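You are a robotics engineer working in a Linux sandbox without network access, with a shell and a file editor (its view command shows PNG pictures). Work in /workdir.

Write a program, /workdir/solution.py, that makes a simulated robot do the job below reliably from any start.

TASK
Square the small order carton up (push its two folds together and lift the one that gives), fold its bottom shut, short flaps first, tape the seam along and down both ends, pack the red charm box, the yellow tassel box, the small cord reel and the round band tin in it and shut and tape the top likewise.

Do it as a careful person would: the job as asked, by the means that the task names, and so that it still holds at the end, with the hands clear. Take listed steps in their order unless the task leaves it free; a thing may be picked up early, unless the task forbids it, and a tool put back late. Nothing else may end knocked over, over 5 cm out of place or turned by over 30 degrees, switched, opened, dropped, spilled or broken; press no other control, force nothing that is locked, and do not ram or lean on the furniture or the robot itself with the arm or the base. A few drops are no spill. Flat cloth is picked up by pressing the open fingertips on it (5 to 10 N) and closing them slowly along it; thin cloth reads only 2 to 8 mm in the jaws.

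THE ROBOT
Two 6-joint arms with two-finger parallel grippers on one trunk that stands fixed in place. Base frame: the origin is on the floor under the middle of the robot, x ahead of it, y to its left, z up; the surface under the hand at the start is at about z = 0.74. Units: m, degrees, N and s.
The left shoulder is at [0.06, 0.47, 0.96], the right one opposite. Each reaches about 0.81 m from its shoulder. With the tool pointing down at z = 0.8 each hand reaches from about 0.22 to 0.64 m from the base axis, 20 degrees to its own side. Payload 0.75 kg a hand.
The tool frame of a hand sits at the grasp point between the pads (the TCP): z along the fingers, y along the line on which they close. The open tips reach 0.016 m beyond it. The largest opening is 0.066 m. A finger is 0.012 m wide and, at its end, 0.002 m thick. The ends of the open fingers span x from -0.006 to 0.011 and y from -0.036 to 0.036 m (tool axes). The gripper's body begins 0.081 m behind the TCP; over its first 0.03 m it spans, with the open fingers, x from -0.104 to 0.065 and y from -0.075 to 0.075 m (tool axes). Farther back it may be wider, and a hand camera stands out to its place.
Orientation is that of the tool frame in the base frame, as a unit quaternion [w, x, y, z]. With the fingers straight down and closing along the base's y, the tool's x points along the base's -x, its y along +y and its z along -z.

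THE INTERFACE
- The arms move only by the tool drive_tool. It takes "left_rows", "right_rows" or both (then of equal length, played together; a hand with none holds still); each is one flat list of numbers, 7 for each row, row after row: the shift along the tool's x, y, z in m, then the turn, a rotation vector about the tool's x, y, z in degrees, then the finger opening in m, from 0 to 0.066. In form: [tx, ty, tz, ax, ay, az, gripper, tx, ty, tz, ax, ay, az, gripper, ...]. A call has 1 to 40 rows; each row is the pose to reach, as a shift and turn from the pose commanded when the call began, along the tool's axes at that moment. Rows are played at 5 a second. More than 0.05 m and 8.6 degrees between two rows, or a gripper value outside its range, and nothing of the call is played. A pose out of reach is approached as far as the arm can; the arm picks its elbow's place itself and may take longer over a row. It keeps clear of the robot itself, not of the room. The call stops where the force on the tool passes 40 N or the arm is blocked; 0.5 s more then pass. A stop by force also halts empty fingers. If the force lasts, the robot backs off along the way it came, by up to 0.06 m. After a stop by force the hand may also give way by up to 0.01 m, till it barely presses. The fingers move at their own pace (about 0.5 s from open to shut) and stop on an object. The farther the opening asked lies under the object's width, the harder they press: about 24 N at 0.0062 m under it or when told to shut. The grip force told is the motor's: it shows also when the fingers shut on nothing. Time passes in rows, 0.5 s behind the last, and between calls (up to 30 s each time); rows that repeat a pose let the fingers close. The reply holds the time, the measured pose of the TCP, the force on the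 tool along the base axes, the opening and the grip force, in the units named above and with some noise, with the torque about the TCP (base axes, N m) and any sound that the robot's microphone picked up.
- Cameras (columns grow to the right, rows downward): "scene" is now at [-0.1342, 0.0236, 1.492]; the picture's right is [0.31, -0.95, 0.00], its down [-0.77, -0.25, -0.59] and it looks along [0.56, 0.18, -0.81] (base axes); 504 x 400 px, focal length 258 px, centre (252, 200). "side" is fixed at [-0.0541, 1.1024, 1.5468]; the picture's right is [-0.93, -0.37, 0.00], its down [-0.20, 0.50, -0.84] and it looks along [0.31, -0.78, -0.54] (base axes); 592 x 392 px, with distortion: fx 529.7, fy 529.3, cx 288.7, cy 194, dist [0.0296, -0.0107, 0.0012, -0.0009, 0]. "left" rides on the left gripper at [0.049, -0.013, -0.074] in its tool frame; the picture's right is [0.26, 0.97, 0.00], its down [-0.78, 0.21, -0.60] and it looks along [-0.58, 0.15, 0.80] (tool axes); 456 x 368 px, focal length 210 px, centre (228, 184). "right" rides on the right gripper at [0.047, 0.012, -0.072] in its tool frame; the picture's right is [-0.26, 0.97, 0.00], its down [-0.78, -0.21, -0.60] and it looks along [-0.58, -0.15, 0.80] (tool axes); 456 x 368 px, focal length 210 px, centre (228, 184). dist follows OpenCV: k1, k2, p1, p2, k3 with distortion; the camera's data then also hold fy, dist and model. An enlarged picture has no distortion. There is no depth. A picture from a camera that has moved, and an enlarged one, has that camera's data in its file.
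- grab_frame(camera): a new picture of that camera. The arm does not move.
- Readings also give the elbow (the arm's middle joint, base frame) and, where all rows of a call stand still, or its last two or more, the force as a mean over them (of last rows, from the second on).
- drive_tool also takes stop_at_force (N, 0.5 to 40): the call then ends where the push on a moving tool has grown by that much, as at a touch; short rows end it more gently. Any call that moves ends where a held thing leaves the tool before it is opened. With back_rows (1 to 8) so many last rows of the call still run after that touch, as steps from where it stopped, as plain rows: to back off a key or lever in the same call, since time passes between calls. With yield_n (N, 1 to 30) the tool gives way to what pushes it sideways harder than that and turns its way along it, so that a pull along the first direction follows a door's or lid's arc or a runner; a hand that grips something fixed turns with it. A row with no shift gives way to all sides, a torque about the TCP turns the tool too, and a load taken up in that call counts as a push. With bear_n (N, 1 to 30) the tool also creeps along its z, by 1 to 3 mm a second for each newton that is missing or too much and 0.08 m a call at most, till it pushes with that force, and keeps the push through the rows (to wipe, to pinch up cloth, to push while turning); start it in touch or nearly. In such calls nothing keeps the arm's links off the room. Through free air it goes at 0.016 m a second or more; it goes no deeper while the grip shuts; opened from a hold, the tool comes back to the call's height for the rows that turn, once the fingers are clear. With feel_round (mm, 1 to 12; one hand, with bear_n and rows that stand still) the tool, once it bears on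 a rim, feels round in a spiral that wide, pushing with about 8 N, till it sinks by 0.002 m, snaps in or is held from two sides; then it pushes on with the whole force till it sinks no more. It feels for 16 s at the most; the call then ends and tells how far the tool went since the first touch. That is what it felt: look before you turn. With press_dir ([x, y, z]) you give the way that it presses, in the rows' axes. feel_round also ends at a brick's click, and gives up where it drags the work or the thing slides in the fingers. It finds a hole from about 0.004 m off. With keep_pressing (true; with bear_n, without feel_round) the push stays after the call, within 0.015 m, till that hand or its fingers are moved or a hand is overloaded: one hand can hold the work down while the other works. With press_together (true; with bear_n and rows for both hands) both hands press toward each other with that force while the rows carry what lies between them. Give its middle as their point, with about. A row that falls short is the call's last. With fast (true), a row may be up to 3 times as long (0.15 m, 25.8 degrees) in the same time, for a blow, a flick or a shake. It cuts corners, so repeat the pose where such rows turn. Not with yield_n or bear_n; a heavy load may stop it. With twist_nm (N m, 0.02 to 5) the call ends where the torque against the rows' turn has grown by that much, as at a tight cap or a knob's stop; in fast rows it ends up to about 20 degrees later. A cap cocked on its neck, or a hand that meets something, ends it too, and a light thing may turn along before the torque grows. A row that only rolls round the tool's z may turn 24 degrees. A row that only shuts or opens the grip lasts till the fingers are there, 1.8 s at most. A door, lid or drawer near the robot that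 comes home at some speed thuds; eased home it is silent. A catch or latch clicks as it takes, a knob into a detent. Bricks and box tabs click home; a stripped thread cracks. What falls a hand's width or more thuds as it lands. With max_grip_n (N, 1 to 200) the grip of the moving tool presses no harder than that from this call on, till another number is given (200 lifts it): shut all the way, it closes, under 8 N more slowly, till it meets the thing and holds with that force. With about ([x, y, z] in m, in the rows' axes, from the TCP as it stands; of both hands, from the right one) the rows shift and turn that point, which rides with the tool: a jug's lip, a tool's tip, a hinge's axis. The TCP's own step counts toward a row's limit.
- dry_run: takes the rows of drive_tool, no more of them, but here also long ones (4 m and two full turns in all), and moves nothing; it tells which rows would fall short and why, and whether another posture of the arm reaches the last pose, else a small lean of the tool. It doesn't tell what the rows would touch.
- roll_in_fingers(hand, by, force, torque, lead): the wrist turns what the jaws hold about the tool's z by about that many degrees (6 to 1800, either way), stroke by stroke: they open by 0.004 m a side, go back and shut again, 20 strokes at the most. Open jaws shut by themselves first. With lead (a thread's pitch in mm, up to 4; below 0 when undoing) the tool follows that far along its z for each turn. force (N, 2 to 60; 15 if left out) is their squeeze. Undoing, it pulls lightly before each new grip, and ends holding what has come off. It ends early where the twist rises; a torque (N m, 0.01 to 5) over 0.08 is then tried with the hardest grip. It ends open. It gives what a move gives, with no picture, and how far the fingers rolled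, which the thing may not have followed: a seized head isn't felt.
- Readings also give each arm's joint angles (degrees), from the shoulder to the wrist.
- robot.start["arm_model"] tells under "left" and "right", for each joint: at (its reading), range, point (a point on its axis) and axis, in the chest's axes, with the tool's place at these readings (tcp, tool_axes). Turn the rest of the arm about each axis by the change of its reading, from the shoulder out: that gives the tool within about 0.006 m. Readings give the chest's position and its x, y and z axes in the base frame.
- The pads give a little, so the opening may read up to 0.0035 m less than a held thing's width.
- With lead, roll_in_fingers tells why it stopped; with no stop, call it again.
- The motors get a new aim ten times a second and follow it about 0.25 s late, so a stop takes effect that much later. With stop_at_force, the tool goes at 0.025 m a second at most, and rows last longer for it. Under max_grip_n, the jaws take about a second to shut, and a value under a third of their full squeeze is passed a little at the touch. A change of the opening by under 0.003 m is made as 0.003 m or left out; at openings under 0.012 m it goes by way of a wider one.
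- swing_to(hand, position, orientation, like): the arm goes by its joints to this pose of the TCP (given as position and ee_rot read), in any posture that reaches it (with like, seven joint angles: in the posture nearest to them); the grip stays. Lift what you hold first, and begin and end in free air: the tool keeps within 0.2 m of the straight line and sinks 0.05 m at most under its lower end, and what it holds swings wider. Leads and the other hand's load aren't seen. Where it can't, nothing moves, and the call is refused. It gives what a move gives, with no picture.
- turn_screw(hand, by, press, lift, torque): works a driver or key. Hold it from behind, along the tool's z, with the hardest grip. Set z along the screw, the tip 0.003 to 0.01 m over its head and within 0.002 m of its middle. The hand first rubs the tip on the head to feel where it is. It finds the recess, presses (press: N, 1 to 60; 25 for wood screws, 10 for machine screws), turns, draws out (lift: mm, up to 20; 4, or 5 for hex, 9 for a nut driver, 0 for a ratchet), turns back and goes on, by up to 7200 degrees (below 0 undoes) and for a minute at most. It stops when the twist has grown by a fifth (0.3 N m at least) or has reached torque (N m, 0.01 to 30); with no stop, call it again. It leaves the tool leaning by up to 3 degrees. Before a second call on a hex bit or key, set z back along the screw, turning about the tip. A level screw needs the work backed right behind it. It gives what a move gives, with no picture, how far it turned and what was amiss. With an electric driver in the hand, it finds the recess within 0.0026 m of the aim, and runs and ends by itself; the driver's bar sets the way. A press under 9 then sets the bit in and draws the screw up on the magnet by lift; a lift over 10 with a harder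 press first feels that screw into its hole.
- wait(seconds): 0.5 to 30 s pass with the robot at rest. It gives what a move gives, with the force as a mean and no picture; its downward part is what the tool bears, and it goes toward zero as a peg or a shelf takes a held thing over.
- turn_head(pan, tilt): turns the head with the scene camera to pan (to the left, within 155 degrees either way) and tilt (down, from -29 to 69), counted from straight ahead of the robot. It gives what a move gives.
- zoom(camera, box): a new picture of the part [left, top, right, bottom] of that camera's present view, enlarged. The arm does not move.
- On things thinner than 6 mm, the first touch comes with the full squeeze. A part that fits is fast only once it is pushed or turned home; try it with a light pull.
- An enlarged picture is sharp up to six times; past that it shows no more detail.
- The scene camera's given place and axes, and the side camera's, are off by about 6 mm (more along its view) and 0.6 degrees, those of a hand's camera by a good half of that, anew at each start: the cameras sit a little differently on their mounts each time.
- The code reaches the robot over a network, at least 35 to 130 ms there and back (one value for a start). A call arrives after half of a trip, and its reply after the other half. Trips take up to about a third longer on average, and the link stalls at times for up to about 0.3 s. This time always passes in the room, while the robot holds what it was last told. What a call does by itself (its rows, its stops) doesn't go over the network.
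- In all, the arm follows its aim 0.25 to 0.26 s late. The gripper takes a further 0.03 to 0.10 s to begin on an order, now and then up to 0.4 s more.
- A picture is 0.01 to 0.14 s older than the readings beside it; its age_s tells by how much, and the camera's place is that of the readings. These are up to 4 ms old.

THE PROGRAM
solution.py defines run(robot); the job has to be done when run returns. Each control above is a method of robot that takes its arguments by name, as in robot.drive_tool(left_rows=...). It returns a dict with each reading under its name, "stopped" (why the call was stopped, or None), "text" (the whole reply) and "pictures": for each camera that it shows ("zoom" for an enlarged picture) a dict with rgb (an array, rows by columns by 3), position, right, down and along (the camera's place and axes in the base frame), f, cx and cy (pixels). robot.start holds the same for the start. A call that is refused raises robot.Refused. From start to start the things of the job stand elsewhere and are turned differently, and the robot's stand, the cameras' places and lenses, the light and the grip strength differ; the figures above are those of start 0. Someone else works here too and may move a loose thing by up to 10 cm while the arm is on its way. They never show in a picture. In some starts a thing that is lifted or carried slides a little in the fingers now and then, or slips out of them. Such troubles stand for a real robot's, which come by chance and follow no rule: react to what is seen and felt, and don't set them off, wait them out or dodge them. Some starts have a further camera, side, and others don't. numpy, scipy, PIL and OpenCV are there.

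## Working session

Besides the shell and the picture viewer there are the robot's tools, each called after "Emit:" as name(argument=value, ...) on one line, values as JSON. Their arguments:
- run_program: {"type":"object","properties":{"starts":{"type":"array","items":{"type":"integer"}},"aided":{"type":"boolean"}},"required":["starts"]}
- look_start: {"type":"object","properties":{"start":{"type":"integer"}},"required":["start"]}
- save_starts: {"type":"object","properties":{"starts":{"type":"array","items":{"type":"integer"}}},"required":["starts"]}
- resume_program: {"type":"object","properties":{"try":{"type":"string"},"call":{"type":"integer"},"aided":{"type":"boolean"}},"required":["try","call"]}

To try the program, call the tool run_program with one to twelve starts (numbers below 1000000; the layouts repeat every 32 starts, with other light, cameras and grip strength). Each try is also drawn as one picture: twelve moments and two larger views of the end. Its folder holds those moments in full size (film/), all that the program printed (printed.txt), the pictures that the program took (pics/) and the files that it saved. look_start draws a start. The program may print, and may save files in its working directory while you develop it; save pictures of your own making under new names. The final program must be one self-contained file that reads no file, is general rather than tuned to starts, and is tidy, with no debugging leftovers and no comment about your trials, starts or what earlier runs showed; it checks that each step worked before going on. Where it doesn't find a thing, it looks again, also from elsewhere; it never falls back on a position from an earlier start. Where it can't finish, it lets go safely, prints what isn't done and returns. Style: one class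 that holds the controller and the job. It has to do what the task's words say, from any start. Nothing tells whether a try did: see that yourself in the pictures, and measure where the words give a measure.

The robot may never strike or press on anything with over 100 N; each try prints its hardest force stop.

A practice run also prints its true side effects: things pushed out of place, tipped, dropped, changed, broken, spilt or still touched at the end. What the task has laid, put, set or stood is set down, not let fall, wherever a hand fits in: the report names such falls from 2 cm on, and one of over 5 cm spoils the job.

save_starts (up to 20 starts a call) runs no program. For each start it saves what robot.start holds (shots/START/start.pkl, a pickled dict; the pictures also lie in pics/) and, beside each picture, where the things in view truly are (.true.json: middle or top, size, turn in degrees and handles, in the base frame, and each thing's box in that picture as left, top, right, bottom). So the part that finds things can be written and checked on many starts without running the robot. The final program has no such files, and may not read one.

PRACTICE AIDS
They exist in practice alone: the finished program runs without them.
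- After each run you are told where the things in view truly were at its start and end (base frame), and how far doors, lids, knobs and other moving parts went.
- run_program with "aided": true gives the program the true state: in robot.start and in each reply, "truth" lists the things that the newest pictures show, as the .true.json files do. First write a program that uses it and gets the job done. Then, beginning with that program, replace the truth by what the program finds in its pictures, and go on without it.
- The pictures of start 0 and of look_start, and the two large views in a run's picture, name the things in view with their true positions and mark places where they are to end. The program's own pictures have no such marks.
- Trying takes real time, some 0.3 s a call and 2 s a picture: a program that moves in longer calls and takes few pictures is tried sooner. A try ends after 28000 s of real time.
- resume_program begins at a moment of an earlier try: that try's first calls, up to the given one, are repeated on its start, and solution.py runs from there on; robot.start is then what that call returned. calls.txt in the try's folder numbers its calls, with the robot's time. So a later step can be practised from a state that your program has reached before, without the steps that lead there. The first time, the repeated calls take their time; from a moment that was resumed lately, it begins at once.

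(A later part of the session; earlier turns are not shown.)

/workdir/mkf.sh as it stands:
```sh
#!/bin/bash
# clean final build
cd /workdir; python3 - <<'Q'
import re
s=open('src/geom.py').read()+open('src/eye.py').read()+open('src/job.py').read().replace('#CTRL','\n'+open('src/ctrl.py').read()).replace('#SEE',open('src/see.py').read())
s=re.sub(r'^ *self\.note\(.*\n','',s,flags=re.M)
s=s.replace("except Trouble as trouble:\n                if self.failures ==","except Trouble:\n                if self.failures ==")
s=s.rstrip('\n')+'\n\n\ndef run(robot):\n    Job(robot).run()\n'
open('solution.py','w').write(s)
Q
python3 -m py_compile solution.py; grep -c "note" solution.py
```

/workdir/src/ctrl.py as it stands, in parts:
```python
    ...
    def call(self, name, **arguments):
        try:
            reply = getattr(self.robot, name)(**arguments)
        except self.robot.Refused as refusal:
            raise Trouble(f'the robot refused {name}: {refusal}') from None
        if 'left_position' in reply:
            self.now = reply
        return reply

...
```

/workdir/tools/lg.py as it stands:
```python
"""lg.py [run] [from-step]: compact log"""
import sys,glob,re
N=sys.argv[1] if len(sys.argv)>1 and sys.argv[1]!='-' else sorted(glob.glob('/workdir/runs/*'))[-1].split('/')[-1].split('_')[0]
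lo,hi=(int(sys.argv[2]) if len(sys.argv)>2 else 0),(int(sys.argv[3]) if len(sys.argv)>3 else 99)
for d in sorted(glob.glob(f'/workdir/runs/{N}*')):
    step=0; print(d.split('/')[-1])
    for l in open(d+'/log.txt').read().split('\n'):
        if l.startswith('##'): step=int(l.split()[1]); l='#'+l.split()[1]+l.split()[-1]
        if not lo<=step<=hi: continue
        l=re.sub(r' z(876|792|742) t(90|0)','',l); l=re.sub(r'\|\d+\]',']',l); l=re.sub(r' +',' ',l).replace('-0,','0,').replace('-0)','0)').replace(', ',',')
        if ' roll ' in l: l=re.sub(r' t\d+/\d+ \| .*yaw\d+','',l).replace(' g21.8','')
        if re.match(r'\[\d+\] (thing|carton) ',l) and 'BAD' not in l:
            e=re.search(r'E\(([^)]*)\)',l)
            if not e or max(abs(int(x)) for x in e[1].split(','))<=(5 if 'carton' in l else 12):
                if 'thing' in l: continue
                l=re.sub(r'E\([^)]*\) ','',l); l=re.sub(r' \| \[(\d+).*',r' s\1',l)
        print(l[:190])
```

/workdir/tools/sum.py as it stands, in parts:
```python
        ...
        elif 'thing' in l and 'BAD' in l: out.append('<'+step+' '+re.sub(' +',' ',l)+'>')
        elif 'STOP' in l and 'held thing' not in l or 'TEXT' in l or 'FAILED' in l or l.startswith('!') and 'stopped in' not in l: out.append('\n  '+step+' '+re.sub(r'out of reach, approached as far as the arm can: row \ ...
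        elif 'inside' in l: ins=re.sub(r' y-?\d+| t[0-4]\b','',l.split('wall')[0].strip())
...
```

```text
truly, at the start (base frame, m): small order carton middle [0.482, -0.065, 0.742], turned -90.0 degrees; red charm box middle [0.353, 0.168, 0.758], turned 125.0 degrees; small order carton inside top [0.437, -0.065, 0.828], turned -90.0 degrees; yellow tassel box middle [0.481, 0.173, 0.756], turned 112.0 degrees; small cord reel middle [0.327, -0.412, 0.759], turned -28.0 degrees; round band tin middle [0.586, -0.407, 0.755], turned 59.0 degrees; small order carton left bottom flap middle [0.392, -0.03, 0.749], turned to 0.0 degrees (shut 90.0, open 0.0); small order carton front bottom flap middle [0.388, -0.065, 0.742], turned to 0.0 degrees (shut 90.0, open 0.0); small order carton left wall middle [0.482, -0.03, 0.749], turned to 2.0 degrees (shut 90.0, open 0.0); small order carton left top flap middle [0.572, -0.03, 0.749], turned to 0.0 degrees (shut 90.0, open 0.0); small order carton back bottom flap middle [0.388, -0.235, 0.752], turned to 0.0 degrees (shut 90.0, open 0.0); small order carton back wall middle [0.482, -0.235, 0.752], turned to 178.0 degrees (shut 90.0, open 0.0); small order carton front top flap middle [0.576, -0.065, 0.742], turned to 0.0 degrees (shut 90.0, open 0.0); small order carton back top flap middle [0.576, -0.235, 0.752], turned to 0.0 degrees (shut 90.0, open 0.0); red tape gun middle [0.511, -0.538, 0.769], turned 5.0 degrees
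truly, at the end (base frame, m): small order carton middle [0.325, -0.169, 0.876], turned -38.0 degrees; red charm box middle [0.352, 0.249, 0.758], turned 125.0 degrees; small order carton inside top [0.379, -0.101, 0.921], turned -38.0 degrees; yellow tassel box middle [0.522, 0.189, 0.756], turned 112.0 degrees; small cord reel middle [0.327, -0.412, 0.759], turned -28.0 degrees; round band tin middle [0.586, -0.407, 0.755], turned 59.0 degrees; small order carton back bottom flap middle [0.408, -0.069, 0.927], turned to 90.6 degrees (shut 90.0, open 0.0); small order carton front bottom flap middle [0.352, -0.135, 0.927], turned to 90.5 degrees (shut 90.0, open 0.0); red tape gun middle [0.198, 0.078, 0.963], turned -45.0 degrees; small order carton right bottom flap middle [0.442, -0.15, 0.918], turned to 97.6 degrees (shut 90.0, open 0.0); small order carton left bottom flap middle [0.318, -0.053, 0.918], turned to 97.0 degrees (shut 90.0, open 0.0); small order carton back wall middle [0.435, -0.035, 0.876], turned to 91.1 degrees (shut 90.0, open 0.0); small order carton right wall middle [0.475, -0.177, 0.876], turned to 88.9 degrees (shut 90.0, open 0.0); small order carton left wall middle [0.285, -0.026, 0.876], turned to 88.9 degrees (shut 90.0, open 0.0); small order carton back top flap middle [0.436, -0.034, 0.783], turned to -1.2 degrees (shut 90.0, open 0.0); small order carton front top flap middle [0.326, -0.167, 0.783], turned to 2.5 degrees (shut 90.0, open 0.0)
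truly, parts that move: small order carton left bottom flap turns from 90 (shut) to 0 (open) degrees: 0 at the start, 0 to 158.9 on the way, 97 at the end; small order carton front bottom flap turns from 90 (shut) to 0 (open) degrees: 0 at the start, 0 to 90.6 on the way, 90.5 at the end; small order carton left wall turns from 90 (shut) to 0 (open) degrees: 2 at the start, 2 to 135 on the way, 88.9 at the end; small order carton left top flap turns from 90 (shut) to 0 (open) degrees: 0 at the start, 0 to 1.2 on the way, 1.2 at the end; small order carton back bottom flap turns from 90 (shut) to 0 (open) degrees: 0 at the start, 0 to 90.6 on the way, 90.6 at the end; small order carton back wall turns from 90 (shut) to 0 (open) degrees: 178 at the start, 45 to 178 on the way, 91.1 at the end; small order carton front top flap turns from 90 (shut) to 0 (open) degrees: 0 at the start, -0.5 to 3.2 on the way, 2.5 at the end; small order carton back top flap turns from 90 (shut) to 0 (open) degrees: 0 at the start, -2.1 to 3.1 on the way, -1.2 at the end

start 28: the program ran to its end; ended at 301 s after 194 calls; force stops 0; side effects: order carton left bottom is still touched; picture: runs/082_start28/film.png
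truly, at the start (base frame, m): small order carton middle [0.411, 0.186, 0.742], turned -77.0 degrees; red charm box middle [0.352, 0.401, 0.758], turned -57.0 degrees; small order carton inside top [0.368, 0.176, 0.828], turned -77.0 degrees; yellow tassel box middle [0.602, 0.399, 0.756], turned 74.0 degrees; small cord reel middle [0.35, -0.154, 0.759], turned 115.0 degrees; round band tin middle [0.496, -0.173, 0.755], turned -84.0 degrees; small order carton back bottom flap middle [0.358, -0.001, 0.752], turned to 0.0 degrees (shut 90.0, open 0.0); small order carton left wall middle [0.403, 0.22, 0.749], turned to 2.0 degrees (shut 90.0, open 0.0); small order carton left bottom flap middle [0.316, 0.2, 0.749], turned to 0.0 degrees (shut 90.0, open 0.0); small order carton left top flap middle [0.491, 0.24, 0.749], turned to 0.0 degrees (shut 90.0, open 0.0); small order carton back wall middle [0.449, 0.02, 0.752], turned to 178.0 degrees (shut 90.0, open 0.0); small order carton front bottom flap middle [0.32, 0.165, 0.742], turned to 0.0 degrees (shut 90.0, open 0.0); small order carton right wall middle [0.457, -0.014, 0.745], turned to 2.0 degrees (shut 90.0, open 0.0); small order carton front top flap middle [0.503, 0.207, 0.742], turned to 0.0 degrees (shut 90.0, open 0.0); small order carton back top flap middle [0.54, 0.041, 0.752], turned to 0.0 degrees (shut 90.0, open 0.0); small order carton right top flap middle [0.544, 0.006, 0.745], turned to -0.0 degrees (shut 90.0, open 0.0)
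truly, at the end (base frame, m): small order carton middle [0.326, -0.055, 0.876], turned -8.0 degrees; red charm box middle [0.352, 0.401, 0.758], turned -57.0 degrees; small order carton inside top [0.338, 0.031, 0.921], turned -8.0 degrees; yellow tassel box middle [0.602, 0.399, 0.756], turned 74.0 degrees; small cord reel middle [0.273, -0.316, 0.759], turned 133.0 degrees; round band tin middle [0.559, -0.204, 0.755], turned -93.0 degrees; small order carton left bottom flap middle [0.256, 0.033, 0.966], turned to 1.7 degrees (shut 90.0, open 0.0); small order carton left wall middle [0.255, 0.033, 0.876], turned to 62.8 degrees (shut 90.0, open 0.0); small order carton front bottom flap middle [0.326, -0.056, 0.97], turned to -0.3 degrees (shut 90.0, open 0.0); small order carton left top flap middle [0.255, 0.033, 0.787], turned to 0.0 degrees (shut 90.0, open 0.0); small order carton front top flap middle [0.327, -0.055, 0.783], turned to 1.0 degrees (shut 90.0, open 0.0); small order carton back bottom flap middle [0.424, 0.088, 0.97], turned to 0.1 degrees (shut 90.0, open 0.0); small order carton back wall middle [0.424, 0.088, 0.876], turned to 117.2 degrees (shut 90.0, open 0.0); small order carton back top flap middle [0.424, 0.087, 0.783], turned to 0.8 degrees (shut 90.0, open 0.0); small order carton right bottom flap middle [0.496, -0.001, 0.966], turned to -0.0 degrees (shut 90.0, open 0.0); small order carton right wall middle [0.496, -0.001, 0.876], turned to 62.8 degrees (shut 90.0, open 0.0)
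truly, parts that move: small order carton back bottom flap turns from 90 (shut) to 0 (open) degrees: 0 at the start, 0 to 0.1 on the way, 0.1 at the end; small order carton left wall turns from 90 (shut) to 0 (open) degrees: 2 at the start, 2 to 135 on the way, 62.8 at the end; small order carton left bottom flap turns from 90 (shut) to 0 (open) degrees: 0 at the start, 0 to 1.7 on the way, 1.7 at the end; small order carton left top flap turns from 90 (shut) to 0 (open) degrees: 0 at the start, 0 to 0 on the way, 0 at the end; small order carton back wall turns from 90 (shut) to 0 (open) degrees: 178 at the start, 45 to 178 on the way, 117.2 at the end; small order carton front bottom flap turns from 90 (shut) to 0 (open) degrees: 0 at the start, -0.3 to 1.2 on the way, -0.3 at the end; small order carton right wall turns from 90 (shut) to 0 (open) degrees: 2 at the start, 2 to 135 on the way, 62.8 at the end; small order carton front top flap turns from 90 (shut) to 0 (open) degrees: 0 at the start, -0.9 to 1.3 on the way, 1 at the end

start 30: the program ran to its end; ended at 202 s after 148 calls; force stops 1, the hardest at 45 N; side effects: order carton left is still touched; order carton back is still touched; order carton back top is still touched; picture: runs/082_start30/film.png
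truly, at the start (base frame, m): small order carton middle [0.391, 0.121, 0.742], turned -68.0 degrees; red charm box middle [0.353, 0.405, 0.758], turned -108.0 degrees; small order carton inside top [0.35, 0.104, 0.828], turned -68.0 degrees; yellow tassel box middle [0.614, 0.361, 0.756], turned -176.0 degrees; small cord reel middle [0.335, -0.265, 0.759], turned -12.0 degrees; round band tin middle [0.638, -0.129, 0.755], turned 96.0 degrees; small order carton back bottom flap middle [0.369, -0.072, 0.752], turned to 0.0 degrees (shut 90.0, open 0.0); small order carton front bottom flap middle [0.304, 0.085, 0.742], turned to 0.0 degrees (shut 90.0, open 0.0); small order carton back wall middle [0.456, -0.036, 0.752], turned to 178.0 degrees (shut 90.0, open 0.0); small order carton left bottom flap middle [0.295, 0.119, 0.749], turned to 0.0 degrees (shut 90.0, open 0.0); small order carton left wall middle [0.378, 0.154, 0.749], turned to 2.0 degrees (shut 90.0, open 0.0); small order carton left top flap middle [0.461, 0.188, 0.749], turned to 0.0 degrees (shut 90.0, open 0.0); small order carton front top flap middle [0.478, 0.157, 0.742], turned to 0.0 degrees (shut 90.0, open 0.0); small order carton back top flap middle [0.543, 0.0, 0.752], turned to 0.0 degrees (shut 90.0, open 0.0)
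truly, at the end (base frame, m): small order carton middle [0.369, 0.208, 0.742], turned -63.0 degrees; red charm box middle [0.351, 0.419, 0.758], turned -108.0 degrees; small order carton inside top [0.33, 0.188, 0.829], turned -63.0 degrees; yellow tassel box middle [0.614, 0.361, 0.756], turned -176.0 degrees; small cord reel middle [0.326, -0.309, 0.759], turned -17.0 degrees; round band tin middle [0.638, -0.129, 0.755], turned 96.0 degrees; small order carton left wall middle [0.352, 0.242, 0.765], turned to 12.5 degrees (shut 90.0, open 0.0); small order carton left top flap middle [0.432, 0.283, 0.764], turned to 0.2 degrees (shut 90.0, open 0.0); small order carton left bottom flap middle [0.272, 0.201, 0.765], turned to -0.3 degrees (shut 90.0, open 0.0); small order carton back wall middle [0.445, 0.061, 0.782], turned to 167.5 degrees (shut 90.0, open 0.0); small order carton back top flap middle [0.528, 0.103, 0.783], turned to -0.4 degrees (shut 90.0, open 0.0); small order carton right bottom flap middle [0.382, -0.014, 0.761], turned to 0.9 degrees (shut 90.0, open 0.0); small order carton front top flap middle [0.453, 0.251, 0.742], turned to 0.3 degrees (shut 90.0, open 0.0); small order carton front bottom flap middle [0.286, 0.166, 0.743], turned to 0.8 degrees (shut 90.0, open 0.0); small order carton back bottom flap middle [0.361, 0.018, 0.783], turned to -0.4 degrees (shut 90.0, open 0.0); red tape gun middle [0.541, -0.334, 0.769], turned -2.0 degrees
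truly, parts that move: small order carton back bottom flap turns from 90 (shut) to 0 (open) degrees: 0 at the start, -0.4 to 0 on the way, -0.4 at the end; small order carton front bottom flap turns from 90 (shut) to 0 (open) degrees: 0 at the start, 0 to 1 on the way, 0.8 at the end; small order carton back wall turns from 90 (shut) to 0 (open) degrees: 178 at the start, 122.9 to 178 on the way, 167.5 at the end; small order carton left bottom flap turns from 90 (shut) to 0 (open) degrees: 0 at the start, -0.3 to 0 on the way, -0.3 at the end; small order carton left wall turns from 90 (shut) to 0 (open) degrees: 2 at the start, 2 to 57.1 on the way, 12.5 at the end; small order carton left top flap turns from 90 (shut) to 0 (open) degrees: 0 at the start, 0 to 0.4 on the way, 0.2 at the end; small order carton front top flap turns from 90 (shut) to 0 (open) degrees: 0 at the start, 0 to 0.4 on the way, 0.3 at the end; small order carton back top flap turns from 90 (shut) to 0 (open) degrees: 0 at the start, -1 to 0 on the way, -0.4 at the end

start 31: the program ran to its end; ended at 472 s after 289 calls; force stops 0; side effects: none; picture: runs/082_start31/film.png
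truly, at the start (base frame, m): small order carton middle [0.404, 0.063, 0.742], turned -84.0 degrees; red charm box middle [0.375, 0.298, 0.758], turned 52.0 degrees; small order carton inside top [0.359, 0.058, 0.828], turned -84.0 degrees; yellow tassel box middle [0.553, 0.326, 0.756], turned 67.0 degrees; small cord reel middle [0.308, -0.314, 0.759], turned -66.0 degrees; round band tin middle [0.494, -0.25, 0.755], turned 6.0 degrees; small order carton left top flap middle [0.489, 0.108, 0.749], turned to 0.0 degrees (shut 90.0, open 0.0); small order carton back bottom flap middle [0.329, -0.116, 0.752], turned to 0.0 degrees (shut 90.0, open 0.0); small order carton left wall middle [0.4, 0.098, 0.749], turned to 2.0 degrees (shut 90.0, open 0.0); small order carton front top flap middle [0.497, 0.074, 0.742], turned to 0.0 degrees (shut 90.0, open 0.0); small order carton back wall middle [0.423, -0.106, 0.752], turned to 178.0 degrees (shut 90.0, open 0.0); small order carton left bottom flap middle [0.31, 0.088, 0.749], turned to 0.0 degrees (shut 90.0, open 0.0); small order carton front bottom flap middle [0.31, 0.053, 0.742], turned to 0.0 degrees (shut 90.0, open 0.0); small order carton back top flap middle [0.516, -0.095, 0.752], turned to 0.0 degrees (shut 90.0, open 0.0); white yarn cone middle [0.707, 0.5, 0.807], turned 90.0 degrees; gold yarn cone middle [0.797, 0.37, 0.807], turned 90.0 degrees
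truly, at the end (base frame, m): small order carton middle [0.297, -0.155, 0.876], turned -40.0 degrees; red charm box middle [0.375, 0.298, 0.758], turned 52.0 degrees; small order carton inside top [0.354, -0.089, 0.921], turned -40.0 degrees; yellow tassel box middle [0.553, 0.326, 0.756], turned 67.0 degrees; small cord reel middle [0.308, -0.314, 0.759], turned -66.0 degrees; round band tin middle [0.52, -0.264, 0.755], turned -104.0 degrees; small order carton left wall middle [0.264, -0.012, 0.876], turned to 87.7 degrees (shut 90.0, open 0.0); small order carton left bottom flap middle [0.295, -0.041, 0.918], turned to 96.3 degrees (shut 90.0, open 0.0); small order carton left top flap middle [0.264, -0.012, 0.787], turned to 0.1 degrees (shut 90.0, open 0.0); small order carton front bottom flap middle [0.32, -0.129, 0.953], turned to 53.2 degrees (shut 90.0, open 0.0); small order carton back bottom flap middle [0.393, -0.054, 0.953], turned to 53.2 degrees (shut 90.0, open 0.0); small order carton back wall middle [0.415, -0.027, 0.876], turned to 92.3 degrees (shut 90.0, open 0.0); red tape gun middle [0.55, -0.289, 0.789], turned -36.0 degrees; small order carton front top flap middle [0.298, -0.155, 0.783], turned to 0.7 degrees (shut 90.0, open 0.0); small order carton right bottom flap middle [0.417, -0.141, 0.918], turned to 97.3 degrees (shut 90.0, open 0.0); small order carton back top flap middle [0.414, -0.028, 0.783], turned to 1.5 degrees (shut 90.0, open 0.0)
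truly, parts that move: small order carton left top flap turns from 90 (shut) to 0 (open) degrees: 0 at the start, 0 to 0.1 on the way, 0.1 at the end; small order carton back bottom flap turns from 90 (shut) to 0 (open) degrees: 0 at the start, 0 to 90.5 on the way, 53.2 at the end; small order carton left wall turns from 90 (shut) to 0 (open) degrees: 2 at the start, 2 to 135 on the way, 87.7 at the end; small order carton front top flap turns from 90 (shut) to 0 (open) degrees: 0 at the start, -0.1 to 9.6 on the way, 0.7 at the end; small order carton back wall turns from 90 (shut) to 0 (open) degrees: 178 at the start, 45 to 178 on the way, 92.3 at the end; small order carton left bottom flap turns from 90 (shut) to 0 (open) degrees: 0 at the start, 0 to 158.1 on the way, 96.3 at the end; small order carton front bottom flap turns from 90 (shut) to 0 (open) degrees: 0 at the start, 0 to 90.6 on the way, 53.2 at the end; small order carton back top flap turns from 90 (shut) to 0 (open) degrees: 0 at the start, -0.9 to 2.1 on the way, 1.5 at the end
```

```bash
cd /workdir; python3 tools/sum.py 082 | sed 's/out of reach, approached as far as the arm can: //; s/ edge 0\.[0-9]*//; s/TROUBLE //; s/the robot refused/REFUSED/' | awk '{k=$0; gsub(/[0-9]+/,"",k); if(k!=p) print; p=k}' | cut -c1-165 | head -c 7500
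```

```text
082_start1 at ac ab ac 2:w79 <3@151 165 1% E(-10,0,-1) wall83 L0 R-0 F0 N1 d(7,-4) yaw104 | [96, -1, -1]> <3@151 167 1% E(-10,-1,-1) wall83 L0 R-0 F0 N1 d(9,1) yaw10
  7@220 !the right hand has no free way 
  7@220 TEXT 281 right hand OOR(row 2: the arm is stretched; short by 0.014 m and 1.0 degrees) 
  7@220 !the right hand has no free way 
  7@220 !the tape gun is not in the hand 
  7@220 FAILED RuntimeError('dev stop') ['attempt:636', 'note:1473'] END 7@220 
082_start12 <0@0 [24] thing tas BAD30% > <0@0 [27] thing tas BAD28% > <0@0 [30] thing tas BAD25% > <0@0 [33] thing tas BAD28% > 
  0@0 !the yellow tassel box is not to be found <0@0 [57] thing tas BAD27% > <0@0 [60] thing tas BAD27% > <0@0 [63] thing tas BAD25% > <0@0 [66] thing tas BAD29% > 
  0@0 !the yellow tassel box is not to be found <0@0 [90] thing tas BAD29% > <0@0 [93] thing tas BAD29% > ab ac 2:w78 <3@182 197 2% E(15,-2,0) wall100 L0 R-0 F0 d(-8
  4@201 !the short flaps jam 
  4@201 FAILED RuntimeError('dev stop') ['attempt:636', 'note:1473'] END 4@201 
082_start17 ac <2@56 73 6% E(17,62,18) wall2 | [4, 0, 0]> 
  2@56 !the fold did not give <2@56 77 1% E(-57,21,6)  | [4, 0, 0]> <2@56 98 5% E(11,66,19) wall2 | [4, 0, 0]> 
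  2@56 !the fold did not give at 
  2@56 !the fingertips missed the folds 2:w80 3:w90 4:L101,R102,w88 6:F53,L96,N52,R96,w88 9:N-44,w88 14:L51,N-44,R97,w88 16:F52,L88,N47,R97,w89 
  17@517 STOP 564 in row 5 (right hand): the arm was blocked r7,-10,-58 F-1,-4,-4 
  17@517 TEXT 567 the right forearm leant on something, up to 5 N 
  17@517 STOP 628 in row 4 (right hand): the arm was blocked r-3,-2,-52 F0,-5,-2 
  17@517 STOP 629 in row 7 (right hand): the arm was blocked r-4,-5,-86 F0,2,-4 
  17@517 FAILED RuntimeError('dev stop') ['attempt:636', 'note:1473'] END 17@517 inside  tassel(25,42,-80) charm(26,-33,-78) band(76,29,-49) cord(2,-33,-42)
082_start2 ac ab ac 2:w81 3:w89 4:L97,R92,w89 <6@181 196 1% E(8,-2,0) wall91 R91 L97 N53 F0 d(-4,5) yaw137 | [88, 53, 0]> <6@181 204 2% E(8,1,0) wall92 N53 F53 L97 R
  7@204 TEXT 256 right hand OOR(row 1: joint 2 at its end (1 is at the shoulder); short by 0.01 
  7@204 TEXT 259 right hand OOR(row 3: the arm is stretched; short by 0.008 m and 0.0 degrees) 
  7@204 STOP 264 in row 3 (right hand): the arm was blocked r-57,79,-253 F0,1,-4 
  7@204 STOP 268 in row 1 (right hand): limit at 46 N  r-295,467,-47 F0,-6,-2 
  7@204 STOP 270 in row 6 (right hand): the arm was blocked r-372,444,-23 F1,-2,-3 <7@204 293 2% E(8,-2,0) wall91 L96 N90 F90 d(-5,1) yaw140 | [89, 91, 91]> 
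  7@204 STOP 337 in row 21 (right hand): the arm was blocked r119,-99,-3 F2,2,6 
  7@204 FAILED RuntimeError('dev stop') ['attempt:636', 'note:1473'] END 7@204 
082_start23 ab ac 2:w81 <3@113 127 5% E(-14,3,-2) wall79 L-0 R0 F0 pitch-11 d(8,-7) yaw107 z882 t91 | [98, -1, -4]> 3:w91 
  4@133 STOP 141 in row 3 (right hand): limit at 52 N  r10,4,28 F1,-1,4 <4@133 145 3% E(21,-2,1) wall101 R6 N-1 L1 F-1 d(-69,-26) yaw76 | [78, 0, -2]> <4@133 148 3% 
  4@133 !the hands do not hold the carton by its ends <4@133 187 6% E(30,-4,0)  N-1 R6 F-1 L1 d(-43,-9) yaw24 | [71, 1, -1]> 
  4@133 !the left hand cannot reach its place <4@133 188 6% E(29,-4,0)  N-1 R6 F-1 L1 d(-30,4) yaw24 | [71, 2, -1]> 
  4@133 !the left hand cannot reach its place 
  4@133 FAILED RuntimeError('dev stop') ['attempt:636', 'note:1473'] END 4@133 
082_start24 at ac 2:w79 3:w90 4:L97,R98,w90 6:F53,L97,N53,R98,w89 
  7@179 STOP 232 in row 1 (right hand): the arm was blocked r-2,2,-37 F0,-2,-3 
  7@179 STOP 233 in row 6 (right hand): the arm was blocked r5,1,-88 F-1,2,-4 
  7@179 STOP 234 in row 5 (right hand): the arm was blocked r5,1,-92 F0,2,-4 
  7@179 STOP 292 in row 3 (right hand): the arm was blocked r-6,15,-40 F0,0,-3 
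  7@179 FAILED RuntimeError('dev stop') ['attempt:636', 'note:1473'] END 7@179 
082_start28 ab 
  1@37 !the round band tin is not in the hand ab ac 2:w71 <3@130 144 2% E(-13,-2,0) wall82 L0 R-0 F0 N1 d(12,-3) yaw105 | [98, 2, 0]> <3@130 146 2% E(-9,-2,0) wall84
  4@152 !the hands do not hold the carton by its ends <4@152 183 BAD18% E(-31,-20,-41) wall58 F0 N1 L1 d(37,-5) yaw171 | [133, 1, -3]> <4@152 184 5% E(-46,-14,0) wal
  4@152 !the right hand cannot reach its place <4@152 188 6% E(-44,-11,0) wall61 F0 N-0 L2 d(41,8) yaw172 | [117, 3, 0]> 
  4@152 !the right hand cannot reach its place 
  4@152 FAILED RuntimeError('dev stop') ['attempt:636', 'note:1473'] END 4@152 
082_start30 ac 
  2@57 !a fingertip slipped off its fold <2@57 77 6% E(5,-11,-8) wall14 | [4, 0, 0]> ac <2@57 103 6% E(-9,9,1) wall14 | [4, 0, 0]> 
  2@57 STOP 109 in row 17 (left hand): limit at 45 N  l0,0,0 F-2,2,8 <2@57 113 6% E(-2,9,1) wall13 | [4, 0, 0]> <2@57 120 6% E(-9,10,0) wall13 | [4, 0, 0]> 
  2@57 !the carton lay too far under the robot's platform to open <2@57 132 6% E(-11,20,8) wall12 | [4, 0, 0]> 
  2@57 !the carton lay too far under the robot's platform to open 
  2@57 FAILED RuntimeError('dev stop') ['attempt:636', 'note:1473'] END 2@57 
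082_start31 ab 2:w79 3:w90 4:L108,R108,w88 
  6@130 !the far flap did not fold 6:F53,L96,N53,R98,w88 
  7@178 !the tape gun does not lie in the hand as it should 
  7@178 TEXT 254 right hand OOR(row 2: the arm is stretched; short by 0.013 m and 2.0 degrees) 
  7@178 STOP 255 in row 30 (right hand): the arm was blocked r87,30,209 F-1,0,-4 
  7@178 TEXT 256 right hand OOR(row 1: joint 3, 5 at its end (1 is at the shoulder); short by 0. 
  7@178 !the hands do not hold the carton by its ends 
  7@178 FAILED RuntimeError('dev stop') ['attempt:636', 'note:1473'] END 7@178 
082_start4 ab ac 
  2@82 STOP 93 in row 6 (left hand): limit at 53 N  l-36,1,-1 F1,0,1 <2@82 97 1% E(-1,15,6) wall2 | [4, 0, 0]> ac 
  2@82 TEXT 117 left hand OOR(row 3: the arm would meet the robot's body; short by 0.004 m and 
  2@82 !a finger landed on the red charm box 
  2@82 !the carton lay too far under the robot's platform to open <2@82 141 1% E(2,21,9) wall2 | [4, 0, 0]> 2:w80 3:w89 4:L99,R99,w88 6:F53,L96,N53,R90,w88 
  7@253 !the tape gun does not lie in the hand as it should 
  7@253 STOP 331 in row 22 (right hand): the arm was blocked r109,-101,2 F1,2,5 
  7@253 TEXT 387 right hand OOR(row 1: joint 2 at its end (1 is at the shoulder); short by 0.019 
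  7@253 STOP 399 in row 2 (right hand): the arm was blocked r-195,473,-55 F0,-4,-4 
  7@253 !the right hand has no free way 
  7@253 FAILED RuntimeError('dev stop') ['attempt:636', 'note:1473'] END 7@253 
082_start5 ac 2:w80 <3@92 107 2% E(18,2,1) wall103 L0 R-0 F0 pitch4 d(-9,-3) yaw92 z878 t90 | [79, 1, -2]> 3:w88 
  4@115 !the short flaps jam 
  4@115 !the short flaps jam <4@115 159 5% E(-14,2,-1) wall80 L36 R37 N-5 F-5 d(20,-21) yaw110 | [99, 0, -4]> <4@115 161 5% E(-14,2,-1) wall80 R37 L36 N-5 F-5 d(12,-
  4@115 !the short flaps jam 
  4@115 FAILED RuntimeError('dev stop') ['attempt:636', 'note:1473'] END 4@115 
082_start6 ac 2:w81 3:w89 4:L107,R107,w88 6:F53,L97,N53,R97,w88 
  7@155 STOP 218 in row 3 (right hand): the arm was blocked r-4,6,-63 F0,-3,-4 
  7@155 STOP 219 in row 4 (right hand): the arm was blocked r-4,-5,-96 F0,1,-4 
  7@155 !the right hand has no free way 
  7@155 FAILED RuntimeError('dev stop') ['attempt:636', 'note:1473'] END 7@155 
```

```bash
cd /workdir && f(){ python3 tools/lg.py $1 7 17 | grep -B$2 -m1 -A1 "$3" | sed 's/roll //; s/read//; s/ | .*//' | cut -c1-130; }; f 082_start24 5 STOP; f 082_start6 4 STOP; f 082_start17 4 STOP; for s in 24 6; do grep -h "^$([ $s = 24 ] && echo 232 || echo 218) " runs/082_start$s/calls.txt | cut -c1-200; done; echo; f 082_start1 7 "no free way"; f 082_start2 9 "joint 2"; f 082_start4 6 "does not lie"; f 082_start31 6 "does not lie"
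```

```text
[217] -106,36 (-106,0,33) F(-2,4,-2) gun(0,1,-2) z877 t90
[220] -106,8 (-108,10,21) F(-2,3,8) gun(0,2,-1) rip
[222] -25,8 (-30,9,21) F(-1,3,4) gun(-1,2,-1) rip,rip
[227] 132,8 (123,15,17) F(-2,-3,7) gun(-4,4,-1) rip,rip,rip
[229] 150,-30 (161,6,-37) F(-1,-1,-3) gun(-6,4,-1)
 STOP 232 in row 1 (right hand): the arm was blocked r-2,2,-37 F0,-2,-3
!TROUBLE stopped in row 1 (right hand): the arm was blocked
[205] -106,8 (-105,8,18) F(0,2,6) g21.7 gun(-6,-2,-6)
[207] -25,8 (-28,9,17) F(-2,3,4) g21.7 gun(-7,-4,-7) rip,rip
[212] 132,8 (135,4,-3) F(-1,-2,-5) g21.7 gun(-9,-8,-5) rip,rip,rip
[214] 150,-30 (151,18,-29) F(-1,-1,-5) g21.7 gun(-15,-1,-4)
 STOP 218 in row 3 (right hand): the arm was blocked r-4,6,-63 F0,-3,-4
!TROUBLE stopped in row 3 (right hand): the arm was blocked
[551] -106,8 (-105,5,15) F(-1,0,1) gun(-6,-7,-6)
[553] -25,8 (-29,13,11) F(-1,2,2) gun(-8,-11,-7) rip,rip
[558] 132,8 (127,-6,-12) F(0,-2,-3) gun(-11,-19,-8) rip rip,rip,rip
[560] 150,-30 (147,10,-27) F(1,0,-4) gun(-22,-6,-5)
 STOP 564 in row 5 (right hand): the arm was blocked r7,-10,-58 F-1,-4,-4
!TROUBLE stopped in row 5 (right hand): the arm was blocked
232 381.1 s drive_tool
218 391.0 s drive_tool

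[260] -25,8 (-29,8,21) F(-1,3,4) gun(0,0,-4) rip,rip
[265] 132,8 (124,17,16) F(-2,-1,6) gun(-5,-1,-3) rip,rip,rip
[267] 150,-30 (161,5,-45) F(3,2,-4) gun(-9,2,-1)
[272] 134,-30 (124,10,-9) F(1,-3,-4) g23.3 gun(-7,-3,-2) rip
[274] 124,-65 (116,12,-42) F(7,0,-2) g25.2 gun(-6,-7,3) rip
[276] 155,25 (157,19,43) F(0,1,-6) g25.2 gun(-4,-9,4)
[279] 130,100 (130,20,121) F(-1,1,-4) g23.5 gun(1,-6,-2) snap
!TROUBLE the right hand has no free way
 TEXT 281 right hand out of reach,approached as far as the arm can: row 2 (row 2: the arm is stretched; short by 0.014 m and 1.0 d
 gun centre off -6,-2,-3
 lean -35
[236] -134,-60 (-125,3,-52) F(-3,-3,-5) g22.2 gun(-12,2,-4) z877 t90
[238] -125,-12 (-117,5,-11) F(-7,1,-6) g23.2 gun(-13,4,-4) z877 t90 rip
[240] -106,36 (-106,4,33) F(0,5,-3) gun(-4,-2,-2) z877 t90 rip
[244] -106,8 (-106,3,13) F(1,0,0) gun(-5,-1,-2)
[246] -25,8 (-27,9,13) F(-1,3,5) gun(-4,-4,-1) rip,rip,rip
[251] 132,8 (131,5,-4) F(0,-1,-4) gun(-1,-8,4) rip,rip,rip
[253] 150,-30 (133,-7,-56) F(7,1,-3) gun(3,-11,1)
 TEXT 256 right hand out of reach,approached as far as the arm can: row 1 (row 1: joint 2 at its end (1 is at the shoulder); short
 TEXT 257 right hand out of reach,approached as far as the arm can: row 1 (row 1: joint 2 at its end (1 is at the shoulder); short
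[270] at tape: L e(1,2,2) F(1,-2,8) g45 R e(-1,2,0) F(-1,0,2) g44 gunyaw5/3.0 tool-4
[273] gripped tape: L e(1,3,2) F(2,-3,8) g45 R e(0,3,1) F(-6,-2,7) g23 gunyaw5/1.0 tool-4
[275] carton 1% wall88 L96 N90 F90 R90 d(5,-1) yaw138 z877 t90 s92
 route 25,-7,126,-23,44,-138 25,-10,124,-21,48,-140 26,7,71,11,63,-25
 roller [1,20,42] [2,-15,5] 0.07
 gun centre off -17,-3,9
!TROUBLE the tape gun does not lie in the hand as it should
 route 26,20,30,10,91,-19 7,-17,93,6,60,-105 25,-7,126,-23,44,-138
[201] thing tap 1% E(13,-1,-2)
[208] at tape: L e(-3,2,4) F(2,-2,10) g45 R e(0,1,3) F(-2,0,2) g45 gunyaw-11/-8.0 tool-11
[211] gripped tape: L e(-2,2,4) F(1,-2,11) g45 R e(0,-2,3) F(-7,-1,4) g22 gunyaw-11/-8.0 tool-11
[213] carton 1% wall88 L96 F90 N90 R98 d(2,1) yaw142 z877 t90 s92
 roller [-4,26,54] [1,-20,7] 0.11
 gun centre off -13,1,4
!TROUBLE the tape gun does not lie in the hand as it should
[225] carton 4% N54 R98 F53 L96 d(2,0) yaw142 s91
```

```bash
cd /workdir
g(){ python3 tools/lg.py $1 $2 $3 | sed 's/ [LRNF]-\?[0-9]\b//g; s/ g[0-9]*//g; s/ z8[0-9]* t[0-9]*//; s/ pitch-\?[0-9]*//; s/E([^)]*) //; s/carton [0-9]*% //; s/ | \[\([0-9]*\).*/ s\1/' | cut -c1-125; }; g 082_start5 3 4 | sed -n '6,17p'; g 082_start12 4 4 | grep "shorts in"; g 082_start23 3 4 | sed -n '7,15p'; g 082_start28 3 4 | sed -n '4,22p'; echo; grep -h "shorts in" runs/082_start{1,2,6,17,24,31,4}/log.txt | sed 's/.*shorts in : //; s/ g66//g; s/ [NF]-\?[0-9]\b//g; s/ z8.*//' | head -7
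```

```text
[103] clamped : L e(0,2,0) F(0,7,-3) R e(-4,7,-3) F(-1,-9,0) | wall101 d(4,-128) yaw93 z959 t91 l<-2,-22,5> r<-6,-46,-17>
[105] clamped : L e(3,5,4) F(-2,12,4) R e(-6,8,4) F(0,-7,5) | wall103 d(-9,-3) yaw92 l<0,-23,3> r<-4,-48,-5>
[107] wall103 d(-9,-3) yaw92 s79
[109] wall92 d(2,-3) yaw92 s88
[111] wall92 d(-2,-2) yaw92 s88
[113] wall92 d(-1,-3) yaw92 s88
[115] wall88 d(2,-6) yaw93 s91
#4@115
[118] wall88 d(2,-2) yaw93 s91
[120] shorts in : L e(14,6,12) F(0,5,12) R e(17,-10,21) F(-3,-10,16) | wall85 L67 R68 d(11,4) yaw94
!TROUBLE the short flaps jam
[125] wall88 L33 R34 d(12,-6) yaw94 s92
[206] shorts in : L e(12,6,10) F(-1,5,11) R e(16,-10,14) F(-3,-10,14) | wall86 L71 R72 d(11,5) yaw96
[216] shorts in : L e(13,6,12) F(0,6,13) R e(13,-6,16) F(-3,-10,16) | wall85 L68 R70 d(12,10) yaw95
[226] shorts in : L e(14,6,12) F(-1,6,12) R e(15,-7,16) F(-4,-9,16) | wall85 L68 R70 d(13,14) yaw95
[236] shorts in : L e(13,5,12) F(-1,5,12) R e(12,-5,17) F(-4,-9,14) | wall85 L69 R69 d(12,10) yaw95
[125] clamped : L e(0,-3,6) F(-1,2,1) R e(5,-2,-2) F(1,-5,1) | wall79 d(7,-7) yaw107 l<9,-53,-6> r<1,-30,19>
[127] wall79 d(8,-7) yaw107 s98
[129] wall86 d(-1,-6) yaw107 s95
[131] wall91 d(-8,-4) yaw107 s90
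[133] wall91 d(1,-10) yaw106 s89
#4@133
[136] wall91 d(-3,-3) yaw106 s89
[138] shorts in : L e(5,4,4) F(-7,11,11) R e(24,-24,4) F(2,-9,4) | wall135 d(-85,-18) yaw75
 STOP 141 in row 3 (right hand): limit at 52 N r10,4,28,-1,4
[136] clamped : L e(0,4,0) F(-8,17,6) R e(7,-10,-2) F(0,-16,1) | wall73 d(27,6) yaw103 z743 t1 l<4,-37,-5> r<-17,-37,-4>
[138] clamped : L e(2,5,-5) F(-3,14,-2) R e(11,-7,-7) F(3,-14,-3) | wall91 d(-2,11) yaw105 l<9,-39,-4> r<-11,-38,-7>
[140] clamped : L e(-7,-4,-1) F(-2,9,1) R e(10,-8,-6) F(6,-10,-3) | wall77 d(51,-143) yaw108 z948 t88 l<-2,-50,-1> r<-18,-36,
[142] clamped : L e(1,5,2) F(-8,20,6) R e(9,-6,9) F(1,-11,6) | wall82 d(12,-4) yaw105 l<8,-50,-1> r<-13,-35,-10>
[144] wall82 d(12,-3) yaw105 s98
[146] wall84 d(8,8) yaw102 s96
[148] wall86 d(7,6) yaw101 s94
[150] wall87 d(5,4) yaw100 s94
[152] wall84 d(8,-11) yaw104 s96
#4@152
[156] wall84 d(10,2) yaw104 s96
[161] clamped : L e(-3,-5,1) F(-2,3,1) R e(-8,14,5) F(-2,-2,1) | wall59 d(45,-35) yaw132 l<11,55,32> r<-5,-58,36>
[163] clamped : L e(-7,-8,0) F(2,-2,0) R e(-10,15,6) F(-2,-2,0) | wall58 d(53,-35) yaw133 l<9,56,33> r<-2,-58,31>
[165] clamped : L e(-6,-8,2) F(-2,1,1) R e(-10,14,4) F(3,0,-1) | wall58 d(44,-43) yaw133 l<15,64,34> r<-6,-65,30>
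[167] wall58 d(42,-42) yaw131 s121
[169] wall58 d(46,12) yaw131 s121
[172] wall60 d(39,9) yaw131 s119
[177] clamped : L e(4,-1,2) F(-2,3,2) R e(-11,17,16) F(7,1,0) | wall54 d(51,-11) yaw162 l<14,40,34> r<-4,-83,46>
[179] clamped : L e(4,-2,4) F(-1,2,0) R e(-19,22,19) F(-4,-2,0) | wall51 d(49,-8) yaw171 l<17,73,37> r<-15,-84,50>

L e(4,2,2) F(-2,4,4) R e(8,-9,4) F(0,-3,5) | wall92 L95 R91 d(-7,-1) yaw103
L e(2,2,2) F(-1,2,5) R e(4,-3,7) F(-0,-2,4) | wall90 R73 L90 d(-4,-3) yaw101
L e(5,2,3) F(-1,2,4) R e(8,-10,5) F(-1,-4,5) | wall89 L89 R85 d(1,-7) yaw99
L e(4,2,1) F(-1,4,5) R e(9,-7,6) F(-0,-3,4) | wall89 R88 L89 d(0,-2) yaw101
L e(10,4,4) F(-2,4,5) g64 R e(12,-5,6) F(-2,-4,7) | wall88 R87 L86 d(1,1) yaw92 z792 t90
L e(6,2,3) F(-2,3,3) R e(8,-7,4) F(-1,-4,4) | wall90 L91 R90 d(0,-5) yaw99
L e(4,4,1) F(-2,4,4) R e(7,-9,5) F(-1,-5,6) | wall88 L92 R94 d(5,1) yaw98
```

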